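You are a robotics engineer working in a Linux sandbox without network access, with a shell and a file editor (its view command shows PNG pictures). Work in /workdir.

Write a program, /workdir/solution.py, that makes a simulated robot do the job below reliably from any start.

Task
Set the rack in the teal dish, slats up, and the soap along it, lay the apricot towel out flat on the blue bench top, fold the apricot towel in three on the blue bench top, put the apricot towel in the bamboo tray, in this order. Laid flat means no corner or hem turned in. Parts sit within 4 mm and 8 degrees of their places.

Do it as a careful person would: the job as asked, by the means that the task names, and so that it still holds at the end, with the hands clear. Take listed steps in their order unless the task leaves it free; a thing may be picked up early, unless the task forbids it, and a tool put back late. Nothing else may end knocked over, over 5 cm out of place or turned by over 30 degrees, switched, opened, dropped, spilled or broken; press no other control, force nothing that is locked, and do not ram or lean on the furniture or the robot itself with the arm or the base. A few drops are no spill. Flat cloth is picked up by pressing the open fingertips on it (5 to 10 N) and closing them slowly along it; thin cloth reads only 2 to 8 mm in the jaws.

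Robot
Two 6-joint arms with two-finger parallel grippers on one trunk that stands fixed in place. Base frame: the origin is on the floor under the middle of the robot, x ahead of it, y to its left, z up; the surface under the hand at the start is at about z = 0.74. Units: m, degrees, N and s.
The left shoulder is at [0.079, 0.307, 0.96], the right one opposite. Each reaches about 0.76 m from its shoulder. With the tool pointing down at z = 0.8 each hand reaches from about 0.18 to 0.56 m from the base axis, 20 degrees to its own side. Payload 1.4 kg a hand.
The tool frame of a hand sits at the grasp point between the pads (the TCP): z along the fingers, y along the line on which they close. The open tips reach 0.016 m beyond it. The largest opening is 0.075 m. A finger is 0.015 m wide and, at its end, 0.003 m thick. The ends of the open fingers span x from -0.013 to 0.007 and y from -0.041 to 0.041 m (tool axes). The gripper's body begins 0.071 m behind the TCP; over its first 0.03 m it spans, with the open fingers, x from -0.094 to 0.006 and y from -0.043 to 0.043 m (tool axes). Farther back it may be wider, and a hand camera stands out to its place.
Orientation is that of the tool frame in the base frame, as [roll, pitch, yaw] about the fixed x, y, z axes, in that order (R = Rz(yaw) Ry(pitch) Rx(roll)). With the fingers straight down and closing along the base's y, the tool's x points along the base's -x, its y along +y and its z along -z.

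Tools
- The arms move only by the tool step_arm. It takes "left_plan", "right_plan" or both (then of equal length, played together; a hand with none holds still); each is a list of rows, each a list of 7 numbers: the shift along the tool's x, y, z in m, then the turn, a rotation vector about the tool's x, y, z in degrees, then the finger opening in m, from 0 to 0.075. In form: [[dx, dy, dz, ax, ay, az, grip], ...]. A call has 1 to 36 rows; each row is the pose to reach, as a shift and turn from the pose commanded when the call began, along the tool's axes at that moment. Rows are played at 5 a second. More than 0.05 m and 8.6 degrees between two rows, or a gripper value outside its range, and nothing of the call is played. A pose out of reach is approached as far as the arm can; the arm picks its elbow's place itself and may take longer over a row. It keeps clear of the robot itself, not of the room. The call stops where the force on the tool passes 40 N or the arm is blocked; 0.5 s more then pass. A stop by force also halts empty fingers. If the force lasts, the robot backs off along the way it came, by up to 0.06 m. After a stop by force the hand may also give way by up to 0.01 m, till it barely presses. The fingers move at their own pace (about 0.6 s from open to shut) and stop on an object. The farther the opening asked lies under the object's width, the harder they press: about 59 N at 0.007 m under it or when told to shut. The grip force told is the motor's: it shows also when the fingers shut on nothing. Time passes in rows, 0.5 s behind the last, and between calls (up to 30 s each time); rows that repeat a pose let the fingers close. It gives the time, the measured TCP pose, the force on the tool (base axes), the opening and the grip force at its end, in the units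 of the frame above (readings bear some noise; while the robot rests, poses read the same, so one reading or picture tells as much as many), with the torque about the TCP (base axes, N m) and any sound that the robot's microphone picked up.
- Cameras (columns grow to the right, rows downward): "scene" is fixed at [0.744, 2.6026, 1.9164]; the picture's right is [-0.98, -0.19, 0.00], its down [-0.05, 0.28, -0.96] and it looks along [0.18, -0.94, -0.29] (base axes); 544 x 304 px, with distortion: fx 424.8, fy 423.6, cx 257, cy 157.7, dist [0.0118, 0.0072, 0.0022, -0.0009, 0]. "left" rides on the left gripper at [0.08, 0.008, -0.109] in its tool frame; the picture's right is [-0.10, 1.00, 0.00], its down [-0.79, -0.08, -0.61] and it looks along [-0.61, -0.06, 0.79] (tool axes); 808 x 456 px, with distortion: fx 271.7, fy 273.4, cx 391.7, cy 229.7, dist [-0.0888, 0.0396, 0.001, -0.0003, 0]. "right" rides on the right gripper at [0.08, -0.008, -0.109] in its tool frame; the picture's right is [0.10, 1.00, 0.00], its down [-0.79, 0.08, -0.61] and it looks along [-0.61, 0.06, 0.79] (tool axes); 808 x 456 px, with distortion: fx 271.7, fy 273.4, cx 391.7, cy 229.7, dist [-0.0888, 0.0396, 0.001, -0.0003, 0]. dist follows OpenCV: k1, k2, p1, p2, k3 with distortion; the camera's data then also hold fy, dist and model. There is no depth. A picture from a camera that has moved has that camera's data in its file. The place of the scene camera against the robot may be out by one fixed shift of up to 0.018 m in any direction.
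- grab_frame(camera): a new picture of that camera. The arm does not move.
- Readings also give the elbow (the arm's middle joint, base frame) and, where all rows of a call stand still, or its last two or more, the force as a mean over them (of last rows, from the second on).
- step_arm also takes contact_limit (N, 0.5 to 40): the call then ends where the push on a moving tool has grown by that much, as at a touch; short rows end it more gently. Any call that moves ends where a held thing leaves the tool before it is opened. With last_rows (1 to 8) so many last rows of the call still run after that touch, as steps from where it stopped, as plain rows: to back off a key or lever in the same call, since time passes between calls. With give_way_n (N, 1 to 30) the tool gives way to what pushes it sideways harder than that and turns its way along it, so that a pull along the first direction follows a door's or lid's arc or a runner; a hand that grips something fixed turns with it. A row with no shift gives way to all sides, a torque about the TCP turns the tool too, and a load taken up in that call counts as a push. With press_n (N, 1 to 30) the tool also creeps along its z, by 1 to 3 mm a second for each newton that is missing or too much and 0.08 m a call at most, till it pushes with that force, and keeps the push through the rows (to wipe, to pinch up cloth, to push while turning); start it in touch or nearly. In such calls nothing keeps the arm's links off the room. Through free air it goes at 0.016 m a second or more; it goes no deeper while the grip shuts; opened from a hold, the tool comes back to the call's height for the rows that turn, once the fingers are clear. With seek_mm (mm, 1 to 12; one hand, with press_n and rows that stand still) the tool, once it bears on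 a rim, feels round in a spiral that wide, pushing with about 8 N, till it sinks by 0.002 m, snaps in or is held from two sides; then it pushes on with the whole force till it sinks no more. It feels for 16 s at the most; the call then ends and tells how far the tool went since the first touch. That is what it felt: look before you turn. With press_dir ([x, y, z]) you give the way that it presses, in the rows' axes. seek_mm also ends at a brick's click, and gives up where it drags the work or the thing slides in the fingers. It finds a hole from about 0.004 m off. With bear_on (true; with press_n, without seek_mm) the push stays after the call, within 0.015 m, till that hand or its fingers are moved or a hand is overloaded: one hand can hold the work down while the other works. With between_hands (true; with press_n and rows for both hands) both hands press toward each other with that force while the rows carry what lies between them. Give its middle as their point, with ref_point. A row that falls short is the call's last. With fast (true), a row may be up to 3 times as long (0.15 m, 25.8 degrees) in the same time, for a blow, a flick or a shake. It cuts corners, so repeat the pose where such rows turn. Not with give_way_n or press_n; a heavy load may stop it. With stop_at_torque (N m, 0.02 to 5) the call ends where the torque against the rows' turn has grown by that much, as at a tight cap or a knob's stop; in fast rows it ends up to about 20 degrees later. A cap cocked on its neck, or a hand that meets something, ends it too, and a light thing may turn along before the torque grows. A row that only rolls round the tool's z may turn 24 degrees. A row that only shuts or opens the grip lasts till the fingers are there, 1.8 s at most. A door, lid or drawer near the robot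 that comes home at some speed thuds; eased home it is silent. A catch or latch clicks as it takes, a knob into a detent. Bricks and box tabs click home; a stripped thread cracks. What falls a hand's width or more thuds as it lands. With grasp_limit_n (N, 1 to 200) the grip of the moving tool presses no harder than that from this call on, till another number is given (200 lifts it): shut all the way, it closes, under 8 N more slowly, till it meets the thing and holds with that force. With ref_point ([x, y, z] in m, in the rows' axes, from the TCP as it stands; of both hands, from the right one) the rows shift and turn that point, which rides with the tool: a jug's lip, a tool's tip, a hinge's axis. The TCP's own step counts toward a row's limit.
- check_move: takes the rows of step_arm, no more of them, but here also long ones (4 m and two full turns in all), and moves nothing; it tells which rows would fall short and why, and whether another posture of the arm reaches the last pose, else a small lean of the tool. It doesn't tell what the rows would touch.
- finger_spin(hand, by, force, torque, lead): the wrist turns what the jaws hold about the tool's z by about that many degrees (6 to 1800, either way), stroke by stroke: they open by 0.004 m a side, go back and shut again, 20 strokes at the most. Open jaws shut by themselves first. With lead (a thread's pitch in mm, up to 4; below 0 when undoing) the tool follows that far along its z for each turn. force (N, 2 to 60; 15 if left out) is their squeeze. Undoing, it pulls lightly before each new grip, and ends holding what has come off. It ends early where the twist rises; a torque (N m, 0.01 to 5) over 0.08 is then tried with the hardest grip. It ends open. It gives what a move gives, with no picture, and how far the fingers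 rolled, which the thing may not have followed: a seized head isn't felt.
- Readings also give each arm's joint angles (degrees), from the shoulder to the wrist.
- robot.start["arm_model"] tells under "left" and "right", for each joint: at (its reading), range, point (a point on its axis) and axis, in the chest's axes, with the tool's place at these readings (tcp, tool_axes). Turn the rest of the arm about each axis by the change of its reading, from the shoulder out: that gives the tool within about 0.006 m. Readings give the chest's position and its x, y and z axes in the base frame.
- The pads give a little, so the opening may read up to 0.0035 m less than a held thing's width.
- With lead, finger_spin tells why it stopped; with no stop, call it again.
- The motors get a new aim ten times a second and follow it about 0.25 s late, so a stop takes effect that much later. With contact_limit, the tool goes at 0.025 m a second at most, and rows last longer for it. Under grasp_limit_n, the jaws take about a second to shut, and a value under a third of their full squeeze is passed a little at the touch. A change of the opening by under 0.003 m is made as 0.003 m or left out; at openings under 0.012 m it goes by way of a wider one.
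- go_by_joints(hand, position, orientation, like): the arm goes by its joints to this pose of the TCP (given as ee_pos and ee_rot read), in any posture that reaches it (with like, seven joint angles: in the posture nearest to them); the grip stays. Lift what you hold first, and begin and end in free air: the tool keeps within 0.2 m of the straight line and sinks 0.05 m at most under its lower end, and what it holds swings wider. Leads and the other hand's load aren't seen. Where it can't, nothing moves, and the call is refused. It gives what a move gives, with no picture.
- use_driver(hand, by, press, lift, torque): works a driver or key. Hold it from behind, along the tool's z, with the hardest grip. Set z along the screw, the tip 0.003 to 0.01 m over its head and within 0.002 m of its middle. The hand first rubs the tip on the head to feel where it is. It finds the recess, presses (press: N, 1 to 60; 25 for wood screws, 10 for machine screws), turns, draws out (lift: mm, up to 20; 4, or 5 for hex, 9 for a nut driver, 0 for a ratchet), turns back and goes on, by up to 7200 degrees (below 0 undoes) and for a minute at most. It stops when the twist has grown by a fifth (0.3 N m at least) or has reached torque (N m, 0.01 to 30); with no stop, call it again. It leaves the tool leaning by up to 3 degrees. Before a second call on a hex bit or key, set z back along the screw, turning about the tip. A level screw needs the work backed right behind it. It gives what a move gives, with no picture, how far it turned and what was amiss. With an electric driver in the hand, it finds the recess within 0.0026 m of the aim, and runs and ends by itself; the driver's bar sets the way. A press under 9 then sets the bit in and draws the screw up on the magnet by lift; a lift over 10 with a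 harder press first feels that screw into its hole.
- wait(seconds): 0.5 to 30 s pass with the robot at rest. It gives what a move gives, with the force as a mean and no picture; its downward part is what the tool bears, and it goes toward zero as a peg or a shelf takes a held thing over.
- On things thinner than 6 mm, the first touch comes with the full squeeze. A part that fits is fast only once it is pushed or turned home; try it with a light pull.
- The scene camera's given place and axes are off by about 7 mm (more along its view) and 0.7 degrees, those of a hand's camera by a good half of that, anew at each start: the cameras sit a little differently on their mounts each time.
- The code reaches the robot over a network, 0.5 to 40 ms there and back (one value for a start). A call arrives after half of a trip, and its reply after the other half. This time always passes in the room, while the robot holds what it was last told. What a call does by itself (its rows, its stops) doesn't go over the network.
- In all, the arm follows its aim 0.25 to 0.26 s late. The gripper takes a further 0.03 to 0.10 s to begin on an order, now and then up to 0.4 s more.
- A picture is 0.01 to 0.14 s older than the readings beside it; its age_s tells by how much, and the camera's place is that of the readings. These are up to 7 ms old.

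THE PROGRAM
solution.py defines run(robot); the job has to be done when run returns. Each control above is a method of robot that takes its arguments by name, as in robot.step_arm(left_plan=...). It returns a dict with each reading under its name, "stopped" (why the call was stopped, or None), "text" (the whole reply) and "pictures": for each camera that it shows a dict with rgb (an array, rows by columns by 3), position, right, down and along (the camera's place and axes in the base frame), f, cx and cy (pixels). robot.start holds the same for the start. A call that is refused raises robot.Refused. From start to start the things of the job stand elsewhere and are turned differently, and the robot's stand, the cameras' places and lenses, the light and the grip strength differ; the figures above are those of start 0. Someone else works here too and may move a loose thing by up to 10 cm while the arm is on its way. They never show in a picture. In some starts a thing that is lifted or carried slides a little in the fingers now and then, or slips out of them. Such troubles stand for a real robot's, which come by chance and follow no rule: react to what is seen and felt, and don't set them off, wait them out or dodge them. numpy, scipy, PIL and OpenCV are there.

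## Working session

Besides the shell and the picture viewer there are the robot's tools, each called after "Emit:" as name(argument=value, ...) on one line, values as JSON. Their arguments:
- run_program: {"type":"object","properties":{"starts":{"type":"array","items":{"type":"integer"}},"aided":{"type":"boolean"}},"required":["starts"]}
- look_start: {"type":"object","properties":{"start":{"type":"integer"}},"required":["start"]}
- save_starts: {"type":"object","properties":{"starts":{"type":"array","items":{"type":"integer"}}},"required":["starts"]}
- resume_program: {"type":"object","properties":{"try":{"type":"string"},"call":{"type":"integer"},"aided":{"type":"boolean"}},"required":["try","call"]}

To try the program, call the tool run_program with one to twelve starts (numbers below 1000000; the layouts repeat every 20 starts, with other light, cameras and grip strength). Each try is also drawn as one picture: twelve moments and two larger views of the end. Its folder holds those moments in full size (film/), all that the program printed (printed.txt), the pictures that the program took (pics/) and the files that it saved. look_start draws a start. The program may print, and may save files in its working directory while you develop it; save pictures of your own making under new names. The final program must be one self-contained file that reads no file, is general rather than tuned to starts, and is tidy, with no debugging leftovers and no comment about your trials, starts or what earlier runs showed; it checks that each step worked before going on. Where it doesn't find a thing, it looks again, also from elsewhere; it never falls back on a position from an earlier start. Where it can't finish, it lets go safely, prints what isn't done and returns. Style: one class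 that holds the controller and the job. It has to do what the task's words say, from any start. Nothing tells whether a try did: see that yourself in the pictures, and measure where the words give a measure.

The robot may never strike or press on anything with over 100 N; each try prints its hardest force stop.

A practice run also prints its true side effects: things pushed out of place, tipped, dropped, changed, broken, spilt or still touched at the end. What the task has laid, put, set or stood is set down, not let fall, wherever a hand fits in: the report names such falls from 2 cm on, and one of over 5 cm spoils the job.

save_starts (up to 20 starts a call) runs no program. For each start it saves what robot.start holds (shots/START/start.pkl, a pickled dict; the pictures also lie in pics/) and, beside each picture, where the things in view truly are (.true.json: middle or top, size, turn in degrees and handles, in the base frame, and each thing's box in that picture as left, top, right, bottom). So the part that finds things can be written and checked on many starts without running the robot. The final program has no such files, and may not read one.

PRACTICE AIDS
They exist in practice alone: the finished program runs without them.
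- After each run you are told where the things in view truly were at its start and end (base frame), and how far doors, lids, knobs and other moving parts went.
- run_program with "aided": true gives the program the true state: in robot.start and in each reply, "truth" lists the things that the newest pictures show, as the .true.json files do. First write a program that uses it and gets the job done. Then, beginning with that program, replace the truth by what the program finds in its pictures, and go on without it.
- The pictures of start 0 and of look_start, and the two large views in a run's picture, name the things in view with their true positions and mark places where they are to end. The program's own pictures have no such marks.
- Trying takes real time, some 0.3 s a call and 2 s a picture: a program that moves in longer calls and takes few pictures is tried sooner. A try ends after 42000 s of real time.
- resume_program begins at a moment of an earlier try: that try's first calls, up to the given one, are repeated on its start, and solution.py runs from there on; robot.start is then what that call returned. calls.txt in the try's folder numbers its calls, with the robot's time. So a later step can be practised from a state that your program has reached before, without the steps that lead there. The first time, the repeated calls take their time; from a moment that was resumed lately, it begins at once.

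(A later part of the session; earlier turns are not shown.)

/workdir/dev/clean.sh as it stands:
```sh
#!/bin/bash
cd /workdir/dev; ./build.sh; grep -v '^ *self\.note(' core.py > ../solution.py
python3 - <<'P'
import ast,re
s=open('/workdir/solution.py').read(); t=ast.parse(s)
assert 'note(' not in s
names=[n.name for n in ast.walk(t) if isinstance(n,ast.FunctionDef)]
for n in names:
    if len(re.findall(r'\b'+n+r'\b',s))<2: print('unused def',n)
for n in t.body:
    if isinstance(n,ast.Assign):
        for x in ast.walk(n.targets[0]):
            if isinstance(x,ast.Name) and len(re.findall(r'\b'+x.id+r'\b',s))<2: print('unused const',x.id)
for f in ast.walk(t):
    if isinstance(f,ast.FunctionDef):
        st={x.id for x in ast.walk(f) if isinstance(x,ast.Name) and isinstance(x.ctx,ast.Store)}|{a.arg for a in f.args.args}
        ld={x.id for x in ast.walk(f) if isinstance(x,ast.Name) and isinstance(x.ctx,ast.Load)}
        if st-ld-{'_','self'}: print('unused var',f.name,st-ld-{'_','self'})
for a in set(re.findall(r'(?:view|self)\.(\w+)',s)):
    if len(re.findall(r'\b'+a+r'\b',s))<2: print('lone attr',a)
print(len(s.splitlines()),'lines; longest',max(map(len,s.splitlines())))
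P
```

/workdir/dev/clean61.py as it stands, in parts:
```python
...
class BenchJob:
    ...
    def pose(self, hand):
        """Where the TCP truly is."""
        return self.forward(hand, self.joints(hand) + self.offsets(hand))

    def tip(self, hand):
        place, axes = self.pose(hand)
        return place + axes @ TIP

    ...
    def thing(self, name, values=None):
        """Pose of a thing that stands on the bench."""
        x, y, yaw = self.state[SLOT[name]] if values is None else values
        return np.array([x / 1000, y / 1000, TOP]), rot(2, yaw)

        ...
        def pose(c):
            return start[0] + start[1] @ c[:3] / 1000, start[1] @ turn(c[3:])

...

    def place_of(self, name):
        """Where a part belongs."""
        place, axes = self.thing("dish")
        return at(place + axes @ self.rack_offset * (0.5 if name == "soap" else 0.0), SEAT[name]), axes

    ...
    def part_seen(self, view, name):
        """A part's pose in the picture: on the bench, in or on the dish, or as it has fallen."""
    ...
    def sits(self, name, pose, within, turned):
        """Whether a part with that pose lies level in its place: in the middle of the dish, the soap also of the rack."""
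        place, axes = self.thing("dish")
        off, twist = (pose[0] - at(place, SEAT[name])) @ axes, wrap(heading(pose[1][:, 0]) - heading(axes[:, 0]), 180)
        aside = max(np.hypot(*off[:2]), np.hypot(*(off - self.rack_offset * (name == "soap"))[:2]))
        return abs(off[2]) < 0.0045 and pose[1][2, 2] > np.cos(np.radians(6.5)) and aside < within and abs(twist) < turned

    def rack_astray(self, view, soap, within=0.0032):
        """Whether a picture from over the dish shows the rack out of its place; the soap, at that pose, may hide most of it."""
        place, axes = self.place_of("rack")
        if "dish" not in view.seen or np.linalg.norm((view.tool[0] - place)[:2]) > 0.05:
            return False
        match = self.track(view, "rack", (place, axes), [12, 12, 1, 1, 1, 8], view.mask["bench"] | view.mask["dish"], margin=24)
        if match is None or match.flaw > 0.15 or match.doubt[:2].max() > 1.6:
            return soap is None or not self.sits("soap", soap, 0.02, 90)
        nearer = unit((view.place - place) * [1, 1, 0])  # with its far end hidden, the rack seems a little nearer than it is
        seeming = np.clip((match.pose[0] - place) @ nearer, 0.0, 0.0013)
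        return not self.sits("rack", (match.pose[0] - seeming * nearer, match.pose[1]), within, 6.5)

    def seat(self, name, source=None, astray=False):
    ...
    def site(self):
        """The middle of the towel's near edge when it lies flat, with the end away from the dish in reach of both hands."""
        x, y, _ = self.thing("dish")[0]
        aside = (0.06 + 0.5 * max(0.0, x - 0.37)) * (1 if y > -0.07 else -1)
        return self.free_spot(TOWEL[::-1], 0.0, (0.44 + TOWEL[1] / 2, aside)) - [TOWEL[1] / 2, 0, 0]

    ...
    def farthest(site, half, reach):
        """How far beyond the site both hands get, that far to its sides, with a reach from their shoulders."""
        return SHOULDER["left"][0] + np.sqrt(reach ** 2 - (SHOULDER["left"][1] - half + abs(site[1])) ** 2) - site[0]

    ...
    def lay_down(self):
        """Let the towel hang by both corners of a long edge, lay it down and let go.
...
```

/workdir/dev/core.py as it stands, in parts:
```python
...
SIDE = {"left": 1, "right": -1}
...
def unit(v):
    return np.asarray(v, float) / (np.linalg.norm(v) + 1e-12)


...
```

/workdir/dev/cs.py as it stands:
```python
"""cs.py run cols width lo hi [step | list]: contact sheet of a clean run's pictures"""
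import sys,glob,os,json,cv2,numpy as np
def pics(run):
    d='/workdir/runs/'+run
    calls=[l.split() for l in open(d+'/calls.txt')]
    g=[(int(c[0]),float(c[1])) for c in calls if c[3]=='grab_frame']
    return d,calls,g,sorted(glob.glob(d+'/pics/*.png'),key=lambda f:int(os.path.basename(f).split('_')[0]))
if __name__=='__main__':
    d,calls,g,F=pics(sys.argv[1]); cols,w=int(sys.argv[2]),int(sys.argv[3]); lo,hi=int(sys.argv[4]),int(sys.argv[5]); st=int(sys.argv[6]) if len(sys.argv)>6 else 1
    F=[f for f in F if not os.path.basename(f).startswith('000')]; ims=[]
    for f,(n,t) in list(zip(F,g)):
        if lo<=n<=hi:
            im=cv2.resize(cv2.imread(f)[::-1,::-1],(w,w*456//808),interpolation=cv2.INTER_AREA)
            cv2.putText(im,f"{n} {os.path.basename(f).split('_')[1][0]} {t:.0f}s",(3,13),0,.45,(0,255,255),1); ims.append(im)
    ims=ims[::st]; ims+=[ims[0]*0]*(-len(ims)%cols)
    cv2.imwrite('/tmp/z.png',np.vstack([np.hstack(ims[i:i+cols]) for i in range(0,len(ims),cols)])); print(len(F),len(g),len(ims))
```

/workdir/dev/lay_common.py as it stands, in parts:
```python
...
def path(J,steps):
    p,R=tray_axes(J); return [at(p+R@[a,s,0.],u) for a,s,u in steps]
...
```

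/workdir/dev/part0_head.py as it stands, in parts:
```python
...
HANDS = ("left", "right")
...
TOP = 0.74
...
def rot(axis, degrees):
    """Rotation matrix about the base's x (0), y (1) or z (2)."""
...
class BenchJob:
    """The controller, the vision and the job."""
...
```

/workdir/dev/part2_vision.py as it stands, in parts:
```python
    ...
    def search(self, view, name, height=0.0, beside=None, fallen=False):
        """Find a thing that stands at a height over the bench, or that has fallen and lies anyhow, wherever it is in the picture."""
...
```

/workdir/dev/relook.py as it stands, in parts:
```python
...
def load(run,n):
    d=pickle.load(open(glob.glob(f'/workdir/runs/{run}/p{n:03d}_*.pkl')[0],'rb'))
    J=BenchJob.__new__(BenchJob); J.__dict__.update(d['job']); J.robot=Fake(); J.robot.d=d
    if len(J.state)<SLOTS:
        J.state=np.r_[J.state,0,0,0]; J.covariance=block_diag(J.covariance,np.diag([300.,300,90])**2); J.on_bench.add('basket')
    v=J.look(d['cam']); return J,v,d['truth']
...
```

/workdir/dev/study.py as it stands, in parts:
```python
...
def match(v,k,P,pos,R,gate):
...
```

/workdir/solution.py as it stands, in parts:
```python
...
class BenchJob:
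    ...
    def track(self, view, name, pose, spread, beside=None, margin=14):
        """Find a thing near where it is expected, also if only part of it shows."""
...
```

View /tmp/z.png

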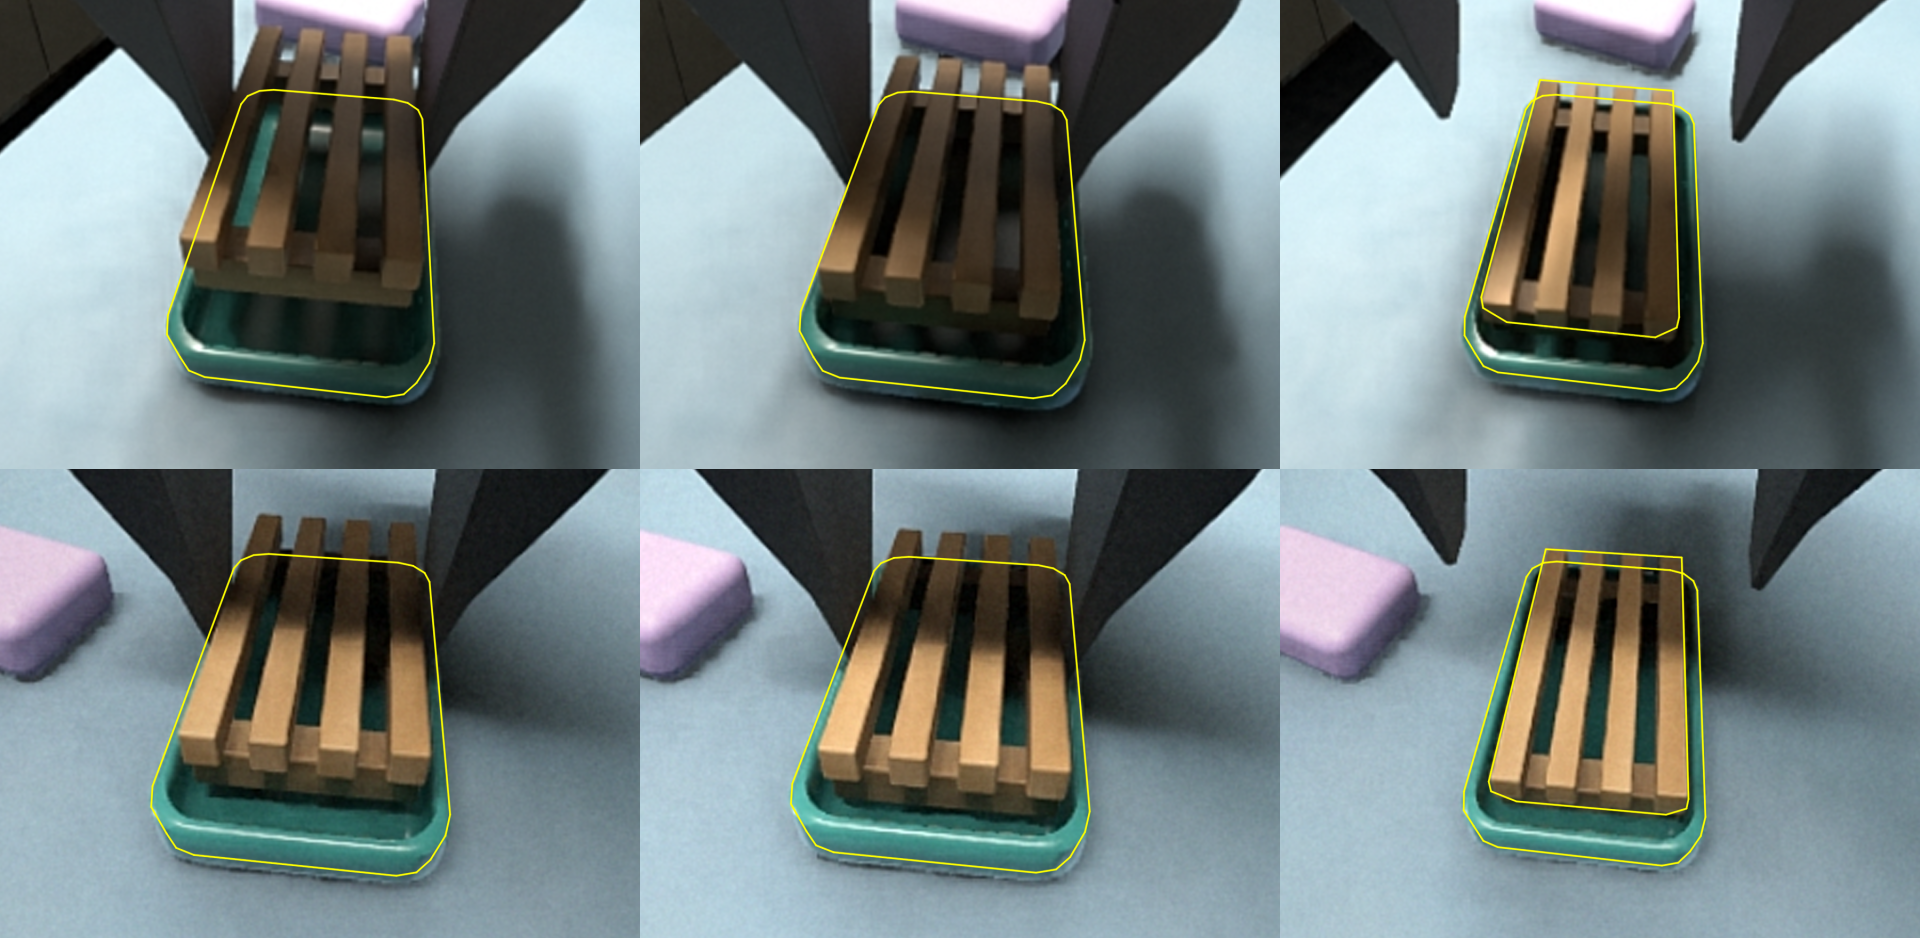

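```bash
cd /workdir/dev; export PYTHONPATH=$PYTHONPATH:.:/tmp; cat > /tmp/r2.py <<'P'
from relook import *
import re
rows=[]
for f in sorted(glob.glob('/workdir/runs/0[456]*/log.txt')):
    run=f.split('/')[3]
    if run[:3] not in('044','047','048','052','054','057','064'): continue
    L=open(f).read().splitlines()
    for i,l in enumerate(L):
        m=re.search(r'seen (rack|soap) est \[(.*?)\].*true \[(.*?)\]',l)
        if not m or ' look ' not in L[i-1]: continue
        e,t=[np.array(x.split(),float) for x in m.groups()[1:]]
        if np.hypot(*t[:2])>8 or abs(t[2]-(7 if m[1]=='rack' else 30))>2: continue
        n=int(L[i-1].split()[0]); g=glob.glob(f'/workdir/runs/{run}/p{n:03d}_*.pkl')
        if not g: continue
        d=pickle.load(open(g[0],'rb')); dish=np.array(d['truth']['teal soap dish']['centre']); away=unit((dish-d['pic']['position'])*[1,1,0]); side=np.cross([0,0,1],away)*SIDE[d['cam']]
        rows.append((m[1],run,n,d['cam'],(t-e)@away,(t-e)@side,t@away,t@side))
for nm in('rack','soap'):
    A=np.array([r[4:] for r in rows if r[0]==nm]); print(nm,len(A),'true-est away,side; true away,side: mean',A.mean(0).round(2),'sd',A.std(0).round(2))
for r in sorted([r for r in rows if r[0]=='rack'],key=lambda r:-np.hypot(r[4],r[5]))[:10]: print(r[1:4],np.round(r[4:],1))
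P
python3 /tmp/r2.py; grep -n "def sort_colours" -A32 part2_vision.py; grep -n "def outline_rays\|def evidence\|def edges\|def rim\|def track" part2_vision.py
```

```text
rack 83 true-est away,side; true away,side: mean [ 0.7 -0.2  0.6 -0.3] sd [0.8 0.5 1.6 1.4]
soap 107 true-est away,side; true away,side: mean [ 0.6 -0.2  0.6 -0.3] sd [0.9 0.4 1.6 1.1]
('057_start567', 72, 'right') [ 3.  -0.7  1.1 -0.9]
('057_start319', 66, 'right') [ 2.9 -0.1  5.1 -0.5]
('064_start625', 46, 'right') [ 2.8 -0.7  3.8 -1.9]
('064_start616', 45, 'right') [ 2.4 -0.   2.8  1. ]
('064_start633', 46, 'right') [2.2 0.2 0.  0. ]
('054_start556', 40, 'right') [ 1.9 -0.8  2.5 -1.3]
('044_start512', 40, 'right') [1.8 0.3 2.2 0.2]
('057_start571', 63, 'right') [ 1.6 -0.6  2.2 -2. ]
('044_start501', 44, 'right') [ 1.4 -0.9  1.9 -1.1]
('064_start645', 44, 'right') [ 1.4 -0.7  2.9 -2.1]
66:    def sort_colours(self, view):
67-        """Take the picture's colours relative to the bench's, and mark what has which colour."""
68-        smooth = cv2.GaussianBlur(view.picture["rgb"].astype(np.float32), (0, 0), 0.8) + 6.0
69-        rows, columns = np.indices(smooth.shape[:2], dtype=np.float32)
70-        outward = ((columns - view.picture["cx"]) ** 2 + (rows - view.picture["cy"]) ** 2) / 400.0 ** 2
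71-        view.ground = ground = self.cast(view, self.rays(view, np.c_[columns[GRID].ravel(), rows[GRID].ravel()]))
72-        if "bench" in self.found:
73-            inner = self.over_bench(ground, -0.03)
74-        else:
75-            inner = (np.abs(ground[:, 0] - 0.58) < 0.22) & (np.abs(ground[:, 1] - 0.1) < 0.4)
76-        logs, far = np.log(smooth[GRID].reshape(-1, 3)), outward[GRID].ravel()
77-        tint = logs[:, [0, 2]] - logs[:, 1:2]
78-        colour = self.bench_colour.get(view.hand)
79-        level = np.log(150.0)
80-        if inner.sum() > 30:
81-            inner &= (logs[:, 1] > np.percentile(logs[inner, 1], 90) - 0.7)
82-            clipped = logs.max(1) > np.log(252.0)
83-            if colour is None:
84-                colour = np.array([np.median(tint[inner & ~clipped if (inner & ~clipped).sum() > 30 else inner], axis=0), [0.0, 0.0]])
85-            basis = np.c_[np.ones(len(far)), far]
86-            for spread in (0.1, 0.07, 0.06):
87-                near = inner & (np.abs(tint - basis @ colour) < spread).all(1)
88-                unclipped = near & ~clipped
89-                a = basis[unclipped]
90-                colour = colour + np.linalg.solve(a.T @ a + 30 * np.eye(2), a.T @ (tint[unclipped] - a @ colour))
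91-            if near.sum() > 30:
92-                level = np.median(logs[near, 1])
93-                self.bench_colour[view.hand] = colour
94-        if colour is None:
95-            raise RuntimeError("the bench is not in view")
96-        tints = np.exp(colour[0] + outward[..., None] * colour[1]).astype(np.float32)
97-        view.relative = smooth / (np.float32(np.exp(level)) * np.dstack([tints[..., 0], np.ones_like(rows), tints[..., 1]]))
98-        r, g, b = np.moveaxis(view.relative, 2, 0)
276:    def track(self, view, name, pose, spread, beside=None, margin=14):
```

```bash
cd /workdir/dev; export PYTHONPATH=$PYTHONPATH:.:/tmp; grep -n "def look" -A24 part2_vision.py; grep -n "rack_offset" part*.py; grep -n "def unit" -A3 part0_head.py; grep -n "SEATED" part0_head.py; sed -n '/def __init__/,/^$/p' part*.py
```

```text
371:    def look(self, hand):
372-        """Take a picture, refine the model with it and note which things it shows."""
373-        view = self.take_view(hand)
374-        seen, tips, view.state = {"bench": (view.bench, None)}, self.fingertips(view), self.state
375-        joints = np.arange(6) + SLOT[hand].start
376-        self.covariance[joints, joints] += (0.3 * JOINT_PLAY) ** 2
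377-        rough = self.covariance[joints, joints].sum() > 5
378-        self.adjust(view, seen, tips, (45, 45, 30, 20, 12, 8, 5) if rough else (14, 9, 5))
379-        for name in sorted(self.on_bench):
380-            match = None
381-            if name in self.found:
382-                match = self.track(view, name, self.thing(name, view.state[SLOT[name]]), [12, 12, 2, 0, 0, 6])
383-            if match is None or match.agreeing < 0.8 * len(match.rays):
384-                match = self.search(view, name) or match
385-            if match and name in self.found and name in STANDING and np.linalg.norm(match.pose[0] - self.thing(name)[0]) > 0.14:
386-                continue  # nothing is moved that far; it is something of the same colour
387-            if match and unit(view.place - match.pose[0])[2] > 0.5:
388-                yaw, before = heading(match.pose[1][:, 0]), self.state[SLOT[name]][2]
389-                seen[name] = (match.rays, np.r_[match.pose[0][:2] * 1000, before + wrap(yaw - before, 90 if name == "basket" else 180)])
390-        self.covariance = self.adjust(view, seen, tips, (10, 6, 4, 3, 3))
391-        self.state, self.play[hand] = view.state, view.play
392-        self.found |= set(seen)
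393-        view.seen = set(seen)
394-        return view
395-
part0_head.py:147:        self.rack_offset = np.zeros(3)
part3_parts.py:47:        return at(place + axes @ self.rack_offset * (0.5 if name == "soap" else 0.0), SEAT[name]), axes
part3_parts.py:288:        aside = max(np.hypot(*off[:2]), np.hypot(*(off - self.rack_offset * (name == "soap"))[:2]))
part3_parts.py:331:                    self.rack_offset = axes.T @ (source[0] - place) * [1, 1, 0]
81:def unit(v):
82-    return np.asarray(v, float) / (np.linalg.norm(v) + 1e-12)
83-
84-
49:SEATED = {"rack": 0.0018, "soap": 0.0022}  # how far off a part may be seen, so as to be well within its limit
    def __init__(self, robot):
        self.robot = robot
        self.reading = dict(robot.start)
        self.grip = {hand: OPEN for hand in HANDS}
        self.mount = {}
        for hand in HANDS:
            picture = robot.start["pictures"][hand]
            place, axes = self.read_pose(hand)
            self.mount[hand] = (axes.T @ (picture["position"] - place), axes.T @ self.picture_axes(picture))
        self.state = np.zeros(SLOTS)
        self.covariance = np.diag(np.r_[ARM_SPREAD, ARM_SPREAD, [30.0, 30.0, 0.1], [300.0, 300.0, 90.0] * 5] ** 2)
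        self.play = {hand: np.zeros(6) for hand in HANDS}
        self.lead = {hand: np.zeros(6) for hand in HANDS}
        self.bench_colour = {}
        self.found, self.tips_known = set(), set()
        self.on_bench = {"dish", "tray", "basket", "rack", "soap"}
        self.rack_offset = np.zeros(3)
        self.missed_with = None  # the hand that last failed to take a part up
        self.hold = dict.fromkeys(HANDS)  # the towel "anywhere", or a corner that was taken "hanging" or lying "flat"
        self.clamp = dict.fromkeys(HANDS)  # the tool's axes in those of a corner that was taken flat
        self.steps_done = 0
```

```bash
cd /workdir/dev; export PYTHONPATH=$PYTHONPATH:.:/tmp; python3 - <<'P'
def sub(f,a,b):
    s=open(f).read(); assert s.count(a)==1,(f,a,s.count(a)); open(f,'w').write(s.replace(a,b))
sub('part0_head.py','        self.rack_offset = np.zeros(3)\n','        self.dish_side = np.zeros(3)  # from where the dish was last seen\n        self.rack_offset = np.zeros(3)\n')
sub('part2_vision.py','''        view.seen = set(seen)
        return view
''','''        view.seen = set(seen)
        if "dish" in seen:
            self.dish_side = unit((view.place - self.thing("dish")[0]) * [1, 1, 0])
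        return view
''')
sub('part3_parts.py','''    def place_of(self, name):
        """Where a part belongs."""
        place, axes = self.thing("dish")
''','''    def dish_pose(self):
        """The dish's pose; as the foot of its near wall lies in the shade, it stands a little nearer to the camera than it seems."""
        place, axes = self.thing("dish")
        return place + 0.001 * self.dish_side, axes

    def place_of(self, name):
        """Where a part belongs."""
        place, axes = self.dish_pose()
''')
sub('part3_parts.py','''        place, axes = self.thing("dish")
        off, twist =''','''        place, axes = self.dish_pose()
        off, twist =''')
sub('part3_parts.py','''        nearer = unit((view.place - place) * [1, 1, 0])  # with its far end hidden, the rack seems a little nearer than it is
        seeming = np.clip((match.pose[0] - place) @ nearer, 0.0, 0.0013)
        return not self.sits("rack", (match.pose[0] - seeming * nearer, match.pose[1]), within, 6.5)
''','''        seeming = np.clip((match.pose[0] - place) @ self.dish_side, 0.0, 0.0006)  # with its far end hidden, it seems a little nearer
        return not self.sits("rack", (match.pose[0] - seeming * self.dish_side, match.pose[1]), within, 6.5)
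''')
P
./clean.sh; cp ../solution.py clean65.py; cat > /tmp/c1.py <<'P'
# final check_parts views of clean runs, judged by the new code
from relook import *
from cs import pics
import os
np.set_printoptions(precision=1,suppress=True)
for d in sorted(glob.glob('/workdir/runs/061_*')):
    run=os.path.basename(d); d,calls,g,F=pics(run); o=[]
    for n,t in g[2:]:
        if t<200: continue
        p=pickle.load(open(glob.glob(f'{d}/p{n:03d}_*.pkl')[0],'rb')); J=BenchJob.__new__(BenchJob); J.__dict__.update(p['job']); tip=J.tip(p['cam'])
        if np.linalg.norm((tip-J.thing('dish')[0])[:2])<.04 and tip[2]-TOP<.13:
            J,v=load(run,n)[:2]; s=J.part_seen(v,'soap')
            o.append((n,s is not None and ((s[0]-J.dish_pose()[0])[:2]*1e3),bool(s is not None and J.sits('soap',s,.0034,7)),bool(J.rack_astray(v,s))))
    print(run[-3:],*o,flush=True)
P
python3 /tmp/c1.py; cat > /tmp/d1.py <<'P'
def main(J):
    J.hold={h:'flat' for h in HANDS}; J.clamp={h:rot(2,45*SIDE[h])@J.pose(h)[1] for h in HANDS}
    print(J.site(),J.farthest(J.site(),.195,.77)); J.lay_down(); print(J.hold)
P
python3 dry.py /tmp/d1.py; diff clean61.py clean65.py | grep -c '^>'
```

```text
unused def __init__
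2017 lines; longest 147
623 (226, array([-0.5, -1.3]), True, False) (404, array([-0.4, -0.8]), True, False) (462, array([-0.6, -0.9]), True, False)
625 (342, array([ 1. , -0.2]), True, False) (403, array([ 1. , -0.3]), True, False)
626 (308, array([2.3, 1.9]), True, False) (367, array([2.2, 1.8]), True, False)
629 (267, array([-0.3,  2.1]), True, False) (325, array([-0.4,  1.8]), True, False)
630 (299, array([0.5, 1.2]), True, False) (357, array([0.3, 1.2]), True, False)
632 (341, array([0.6, 0.3]), True, False) (400, array([0.3, 0.5]), True, False)
633 (195, array([0.9, 1.5]), True, True)
634 (277, array([1.8, 0.4]), True, False) (351, array([1.7, 0.4]), True, False)
635 (552, array([1.2, 0.5]), True, False) (694, array([1.3, 0.8]), True, False)
637 (177, array([-0.3,  0. ]), True, False) (246, array([-0.6, -0.3]), True, False)
638 (210, array([0.8, 1. ]), True, False) (274, array([1. , 1.4]), True, False)
639 (383, array([-0.1, -0.2]), True, False) (443, array([-0.1, -0. ]), True, False)
[0.485 0.087 0.74 ] 0.3208067779257573
  # curtain [[0.614, 0.286, 0.345], [0.614, -0.11, 0.345]] [[47.0, -7.0, 0.0], [52.0, -1.0, 0.0]] gap 0.198
  # laid [[0.508, 0.28, 0.008], [0.506, -0.109, 0.005]] [[-1.0, -7.0, -1.0], [2.0, -0.0, -1.0]] gap 0.244
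{'left': None, 'right': None}
sim 17.5
57
```

```bash
cd /workdir; ls; ls runs | tail -5; cmp solution.py dev/clean65.py && echo same; wc -l solution.py; ls /tmp/*.py | head -50
```

```text
__pycache__
dev
pics
runs
shots
solution.py
start0
064_start645
064_start653
064_start655
064_start675
064_start679
same
2017 solution.py
/tmp/a1.py
/tmp/b1.py
/tmp/b2.py
/tmp/b3.py
/tmp/b4.py
/tmp/c.py
/tmp/c1.py
/tmp/c2.py
/tmp/c3.py
/tmp/c4.py
/tmp/core_new.py
/tmp/d1.py
/tmp/d2.py
/tmp/d3.py
/tmp/d4.py
/tmp/d4b.py
/tmp/d5.py
/tmp/d6.py
/tmp/d7.py
/tmp/d8.py
/tmp/e.py
/tmp/e1.py
/tmp/e2.py
/tmp/e3.py
/tmp/e4.py
/tmp/e5.py
/tmp/e6.py
/tmp/e7.py
/tmp/e8.py
/tmp/e9.py
/tmp/ed.py
/tmp/f1.py
/tmp/f2.py
/tmp/f3.py
/tmp/f4.py
/tmp/full.py
/tmp/g1.py
/tmp/g2.py
/tmp/g3.py
/tmp/k1.py
/tmp/k2.py
/tmp/k3.py
/tmp/k4.py
/tmp/k5.py
/tmp/l.py
/tmp/m.py
/tmp/m1.py
/tmp/o1.py
/tmp/o2.py
/tmp/o3.py
```

```bash
cd /workdir/dev; grep -n "rack_astray" part*.py; grep -n -A28 "def rack_astray" ../solution.py; cat /tmp/c1.py
```

```text
part3_parts.py:296:    def rack_astray(self, view, soap, within=0.0032):
part3_parts.py:331:            astray = astray or bool(name == "soap" and held and self.rack_astray(view, source, 0.0032 + 0.0001 * attempt))
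part3_parts.py:349:            astray = self.rack_astray(view, soap)
1054:    def rack_astray(self, view, soap, within=0.0032):
1055-        """Whether a picture from over the dish shows the rack out of its place; the soap, at that pose, may hide most of it."""
1056-        place, axes = self.place_of("rack")
1057-        if "dish" not in view.seen or np.linalg.norm((view.tool[0] - place)[:2]) > 0.05:
1058-            return False
1059-        match = self.track(view, "rack", (place, axes), [12, 12, 1, 1, 1, 8], view.mask["bench"] | view.mask["dish"], margin=24)
1060-        if match is None or match.flaw > 0.15 or match.doubt[:2].max() > 1.6:
1061-            return soap is None or not self.sits("soap", soap, 0.02, 90)
1062-        seeming = np.clip((match.pose[0] - place) @ self.dish_side, 0.0, 0.0006)  # with its far end hidden, it seems a little nearer
1063-        return not self.sits("rack", (match.pose[0] - seeming * self.dish_side, match.pose[1]), within, 6.5)
1064-
1065-    def seat(self, name, source=None, astray=False):
1066-        """Bring a part from a pose, if that is known, to its place and check it there; again if it isn't well within the limits.
1067-
1068-        Where the rack has gone astray, the soap waits on the bench till the rack is seated anew.
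1069-        """
1070-        hand = "right" if name == "rack" else "left"
1071-        for attempt in range(12):
1072-            if "dish" not in self.found:
1073-                self.find("dish", hand)
1074-            source = source or next(filter(None, (self.part_seen(view, name) for view in self.lookouts(hand))), None)
1075-            if source is None:
1076-                raise RuntimeError(f"the {name} is not to be seen")
1077-            if astray and self.distance("dish", source[0]) > 0.06:
1078-                self.seat("rack", self.place_of("rack"))
1079-                astray = False
1080-            spot = self.halfway(self.righted(source, source), self.place_of(name)) if astray else None
1081-            hand, held = self.pick(name, source, spot or self.place_of(name))
1082-            self.missed_with = None if held else hand
# final check_parts views of clean runs, judged by the new code
from relook import *
from cs import pics
import os
np.set_printoptions(precision=1,suppress=True)
for d in sorted(glob.glob('/workdir/runs/061_*')):
    run=os.path.basename(d); d,calls,g,F=pics(run); o=[]
    for n,t in g[2:]:
        if t<200: continue
        p=pickle.load(open(glob.glob(f'{d}/p{n:03d}_*.pkl')[0],'rb')); J=BenchJob.__new__(BenchJob); J.__dict__.update(p['job']); tip=J.tip(p['cam'])
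        if np.linalg.norm((tip-J.thing('dish')[0])[:2])<.04 and tip[2]-TOP<.13:
            J,v=load(run,n)[:2]; s=J.part_seen(v,'soap')
            o.append((n,s is not None and ((s[0]-J.dish_pose()[0])[:2]*1e3),bool(s is not None and J.sits('soap',s,.0034,7)),bool(J.rack_astray(v,s))))
    print(run[-3:],*o,flush=True)
```

```bash
cd /workdir; grep -n -A48 "def check_parts" solution.py; grep -n -A25 "def dish_pose" solution.py
```

```text
1097:    def check_parts(self):
1098-        """Look whether the rack and the soap are still in their places; if not, seat them again."""
1099-        for above in (0.05, 0.065, 0.04):
1100-            place = self.place_of("soap")
1101-            hand, flip, _, tilt = self.plan_carry(place, place) or ("left", 0, 0, 24)
1102-            self.make_room(OTHER[hand])
1103-            self.rise([hand], 0.09)
1104-            self.move(hand, *self.grasp_pose(place, flip, tilt, above), OPEN, hold=1)
1105-            view = self.look(hand)
1106-            soap = self.part_seen(view, "soap")
1107-            astray = self.rack_astray(view, soap)
1108-            if soap and not astray and self.sits("soap", soap, 0.0034, 7):
1109-                return
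1110-        self.seat("soap", soap, astray)
1111-
1112-    # ------------------------------------------------------------------ handling cloth
1113-
1114-    def obstacle_height(self, point, margin):
1115-        """Height of what stands on the bench within a margin of a point; of the basket and the tray, their rims."""
1116-        gaps = {name: self.distance(name, point) for name in STANDING}
1117-        return max(STANDING[name] * (gap < margin and (name == "dish" or gap > -margin - 0.005)) for name, gap in gaps.items())
1118-
1119-    def can_be(self, hand, place, axes):
1120-        """Whether the arm reaches a TCP pose with its camera clear of the bench and what stands on it."""
1121-        camera = place + axes @ CAMERA_BODY
1122-        return self.slack(hand, place, axes) > 3 and camera[2] - TOP - self.obstacle_height(camera, 0.035) > CAMERA_CLEAR
1123-
1124-    def pinch_pose(self, hand, tip, along=None):
1125-        """The easiest TCP pose with both fingertips level at a point, closing along a heading if it can."""
1126-        radial, best = heading(tip - SHOULDER[hand]), (np.inf, None)
1127-        for swing in sorted(np.arange(-90, 91, 7.5), key=abs):
1128-            cost = 0.2 * abs(swing) + (0.0 if along is None else abs(wrap(radial + swing + 90 - along, 180)))
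1129-            for tilt in np.arange(0, min(43, best[0] - cost), 3):
1130-                axes = facing(radial + swing, tilt)
1131-                place = tip - axes @ TIP
1132-                if all(self.slack(hand, place + [0, 0, up], axes) > 3 for up in (0.0, 0.04)):
1133-                    if self.can_be(hand, place, axes):
1134-                        best = cost + tilt, (place, axes)
1135-                    break
1136-        return best[1]
1137-
1138-    def air_pose(self, hand, tip, least=0.0, roll=0.0, lean=0.0):
1139-        """TCP pose with the fingertips at a point, tilted outward by least or by as much as the reach needs."""
1140-        best, tilt = None, least
1141-        while tilt < 104:
1142-            axes = rot(2, heading(tip - SHOULDER[hand])) @ rot(1, -tilt) @ rot(0, lean) @ rot(2, roll) @ DOWN
1143-            room = self.slack(hand, tip - axes @ TIP, axes, joints=5)
1144-            if best is None or room > best[0]:
1145-                best = room, tip - axes @ TIP, axes
802:    def dish_pose(self):
803-        """The dish's pose; as the foot of its near wall lies in the shade, it stands a little nearer to the camera than it seems."""
804-        place, axes = self.thing("dish")
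805-        return place + 0.001 * self.dish_side, axes
806-
807-    def place_of(self, name):
808-        """Where a part belongs."""
809-        place, axes = self.dish_pose()
810-        return at(place + axes @ self.rack_offset * (0.5 if name == "soap" else 0.0), SEAT[name]), axes
811-
812-    @staticmethod
813-    def grasp_pose(pose, flip, tilt, above=0.0):
814-        """TCP pose for taking a part by its long sides."""
815-        axes = pose[1] @ facing(flip, tilt)
816-        return pose[0] + GRASP_HEIGHT * pose[1][:, 2] + [0, 0, above] - axes @ TIP, axes
817-
818-    @staticmethod
819-    def righted(pose, like, steepest=0.0):
820-        """A part's pose with no lean to its side, and at most that slope lengthwise; it points the same way as like."""
821-        along = pose[1][:, 0] * np.copysign(1, pose[1][:, 0] @ like[1][:, 0])
822-        pitch = -np.degrees(np.arcsin(np.clip(along[2], -steepest, steepest)))
823-        axes = rot(2, heading(along)) @ rot(1, pitch if abs(pitch) > 6 else 0.0)
824-        return pose[0] + 0.012 * (pose[1][:, 2] - axes[:, 2]), axes
825-
826-    def plan_carry(self, source, target):
827-        """The hand, the flips at both ends and the tilt that best reach both poses, or None."""
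```

```bash
cd /workdir/dev; export PYTHONPATH=$PYTHONPATH:.:/tmp; sed -i 's/@ self.dish_side, 0.0, 0.0006)/@ self.dish_side, 0.0, 0.001)/' part3_parts.py; grep -n "dish_side, 0.0" part3_parts.py; ./clean.sh; diff ../solution.py clean65.py; timeout 200 python3 /tmp/c1.py
```

```text
304:        seeming = np.clip((match.pose[0] - place) @ self.dish_side, 0.0, 0.001)  # with its far end hidden, it seems a little nearer
unused def __init__
2017 lines; longest 147
1062c1062
<         seeming = np.clip((match.pose[0] - place) @ self.dish_side, 0.0, 0.001)  # with its far end hidden, it seems a little nearer
---
>         seeming = np.clip((match.pose[0] - place) @ self.dish_side, 0.0, 0.0006)  # with its far end hidden, it seems a little nearer
623 (226, array([-0.5, -1.3]), True, False) (404, array([-0.4, -0.8]), True, False) (462, array([-0.6, -0.9]), True, False)
625 (342, array([ 1. , -0.2]), True, False) (403, array([ 1. , -0.3]), True, False)
626 (308, array([2.3, 1.9]), True, False) (367, array([2.2, 1.8]), True, False)
629 (267, array([-0.3,  2.1]), True, False) (325, array([-0.4,  1.8]), True, False)
630 (299, array([0.5, 1.2]), True, False) (357, array([0.3, 1.2]), True, False)
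632 (341, array([0.6, 0.3]), True, False) (400, array([0.3, 0.5]), True, False)
633 (195, array([0.9, 1.5]), True, True)
634 (277, array([1.8, 0.4]), True, False) (351, array([1.7, 0.4]), True, False)
635 (552, array([1.2, 0.5]), True, False) (694, array([1.3, 0.8]), True, False)
637 (177, array([-0.3,  0. ]), True, False) (246, array([-0.6, -0.3]), True, False)
638 (210, array([0.8, 1. ]), True, False) (274, array([1. , 1.4]), True, False)
639 (383, array([-0.1, -0.2]), True, False) (443, array([-0.1, -0. ]), True, False)
```

```bash
cd /workdir/dev; export PYTHONPATH=$PYTHONPATH:.:/tmp; cat > /tmp/c5.py <<'E'
from relook import *
from cs import pics
import os
np.set_printoptions(precision=1,suppress=True)
for d in sorted(glob.glob('/workdir/runs/061_*')):
    run=os.path.basename(d); d,calls,g,F=pics(run); o=[]
    for n,t in g[2:]:
        if t<200: continue
        p=pickle.load(open(glob.glob(f'{d}/p{n:03d}_*.pkl')[0],'rb')); J=BenchJob.__new__(BenchJob); J.__dict__.update(p['job']); tip=J.tip(p['cam'])
        if np.linalg.norm((tip-J.thing('dish')[0])[:2])<.04 and tip[2]-TOP<.13:
            J,v=load(run,n)[:2]
            place,axes=J.place_of('rack')
            m=J.track(v,'rack',(place,axes),[12,12,1,1,1,8],v.mask['bench']|v.mask['dish'],margin=24)
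            if m is None: o.append((n,None)); continue
            e=m.pose[0]-place
            o.append((n,round(float(e@J.dish_side)*1e3,1),round(float(np.linalg.norm(e[:2]))*1e3,1),round(m.flaw,2),round(float(m.doubt[:2].max()),1)))
    print(run[-3:],*o,flush=True)
E
timeout 200 python3 /tmp/c5.py; grep -n -A12 "def sits" ../solution.py
```

```text
623 (226, -0.2, 0.5, np.float64(0.02), 0.5) (404, -0.1, 0.6, np.float64(0.02), 0.6) (462, -0.4, 0.5, np.float64(0.02), 0.6)
625 (342, -1.3, 1.3, np.float64(0.03), 0.8) (403, -1.4, 1.4, np.float64(0.03), 0.7)
626 (308, -2.6, 2.8, np.float64(0.01), 0.5) (367, -2.8, 2.9, np.float64(0.01), 0.4)
629 (267, -1.4, 1.9, np.float64(0.01), 0.8) (325, -1.4, 2.1, np.float64(0.01), 0.8)
630 (299, -1.1, 1.2, np.float64(0.01), 0.5) (357, -1.0, 1.1, np.float64(0.01), 0.4)
632 (341, -1.5, 2.0, np.float64(0.01), 0.4) (400, -1.1, 1.7, np.float64(0.01), 0.5)
633 (195, -3.5, 3.5, np.float64(0.01), 0.7)
634 (277, -1.5, 1.5, np.float64(0.01), 0.5) (351, -1.4, 1.4, np.float64(0.01), 0.5)
635 (552, -0.9, 0.9, np.float64(0.01), 0.7) (694, -0.9, 1.0, np.float64(0.01), 0.5)
637 (177, -1.3, 1.4, np.float64(0.02), 0.7) (246, -1.3, 1.3, np.float64(0.01), 0.8)
638 (210, -1.9, 2.0, np.float64(0.01), 0.5) (274, -1.8, 1.8, np.float64(0.01), 0.5)
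639 (383, -0.3, 1.5, np.float64(0.01), 0.9) (443, -0.5, 1.1, np.float64(0.01), 0.8)
1047:    def sits(self, name, pose, within, turned):
1048-        """Whether a part with that pose lies level in its place: in the middle of the dish, the soap also of the rack."""
1049-        place, axes = self.dish_pose()
1050-        off, twist = (pose[0] - at(place, SEAT[name])) @ axes, wrap(heading(pose[1][:, 0]) - heading(axes[:, 0]), 180)
1051-        aside = max(np.hypot(*off[:2]), np.hypot(*(off - self.rack_offset * (name == "soap"))[:2]))
1052-        return abs(off[2]) < 0.0045 and pose[1][2, 2] > np.cos(np.radians(6.5)) and aside < within and abs(twist) < turned
1053-
1054-    def rack_astray(self, view, soap, within=0.0032):
1055-        """Whether a picture from over the dish shows the rack out of its place; the soap, at that pose, may hide most of it."""
1056-        place, axes = self.place_of("rack")
1057-        if "dish" not in view.seen or np.linalg.norm((view.tool[0] - place)[:2]) > 0.05:
1058-            return False
1059-        match = self.track(view, "rack", (place, axes), [12, 12, 1, 1, 1, 8], view.mask["bench"] | view.mask["dish"], margin=24)
```

```bash
cd /workdir/dev; sed -i 's/@ self.dish_side, 0.0, 0.001)/@ self.dish_side, 0.0, 0.0006)/' part3_parts.py; ./clean.sh; cmp ../solution.py clean65.py && echo same; python3 -m py_compile ../solution.py && echo ok
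```

```text
unused def __init__
2017 lines; longest 147
same
ok
```

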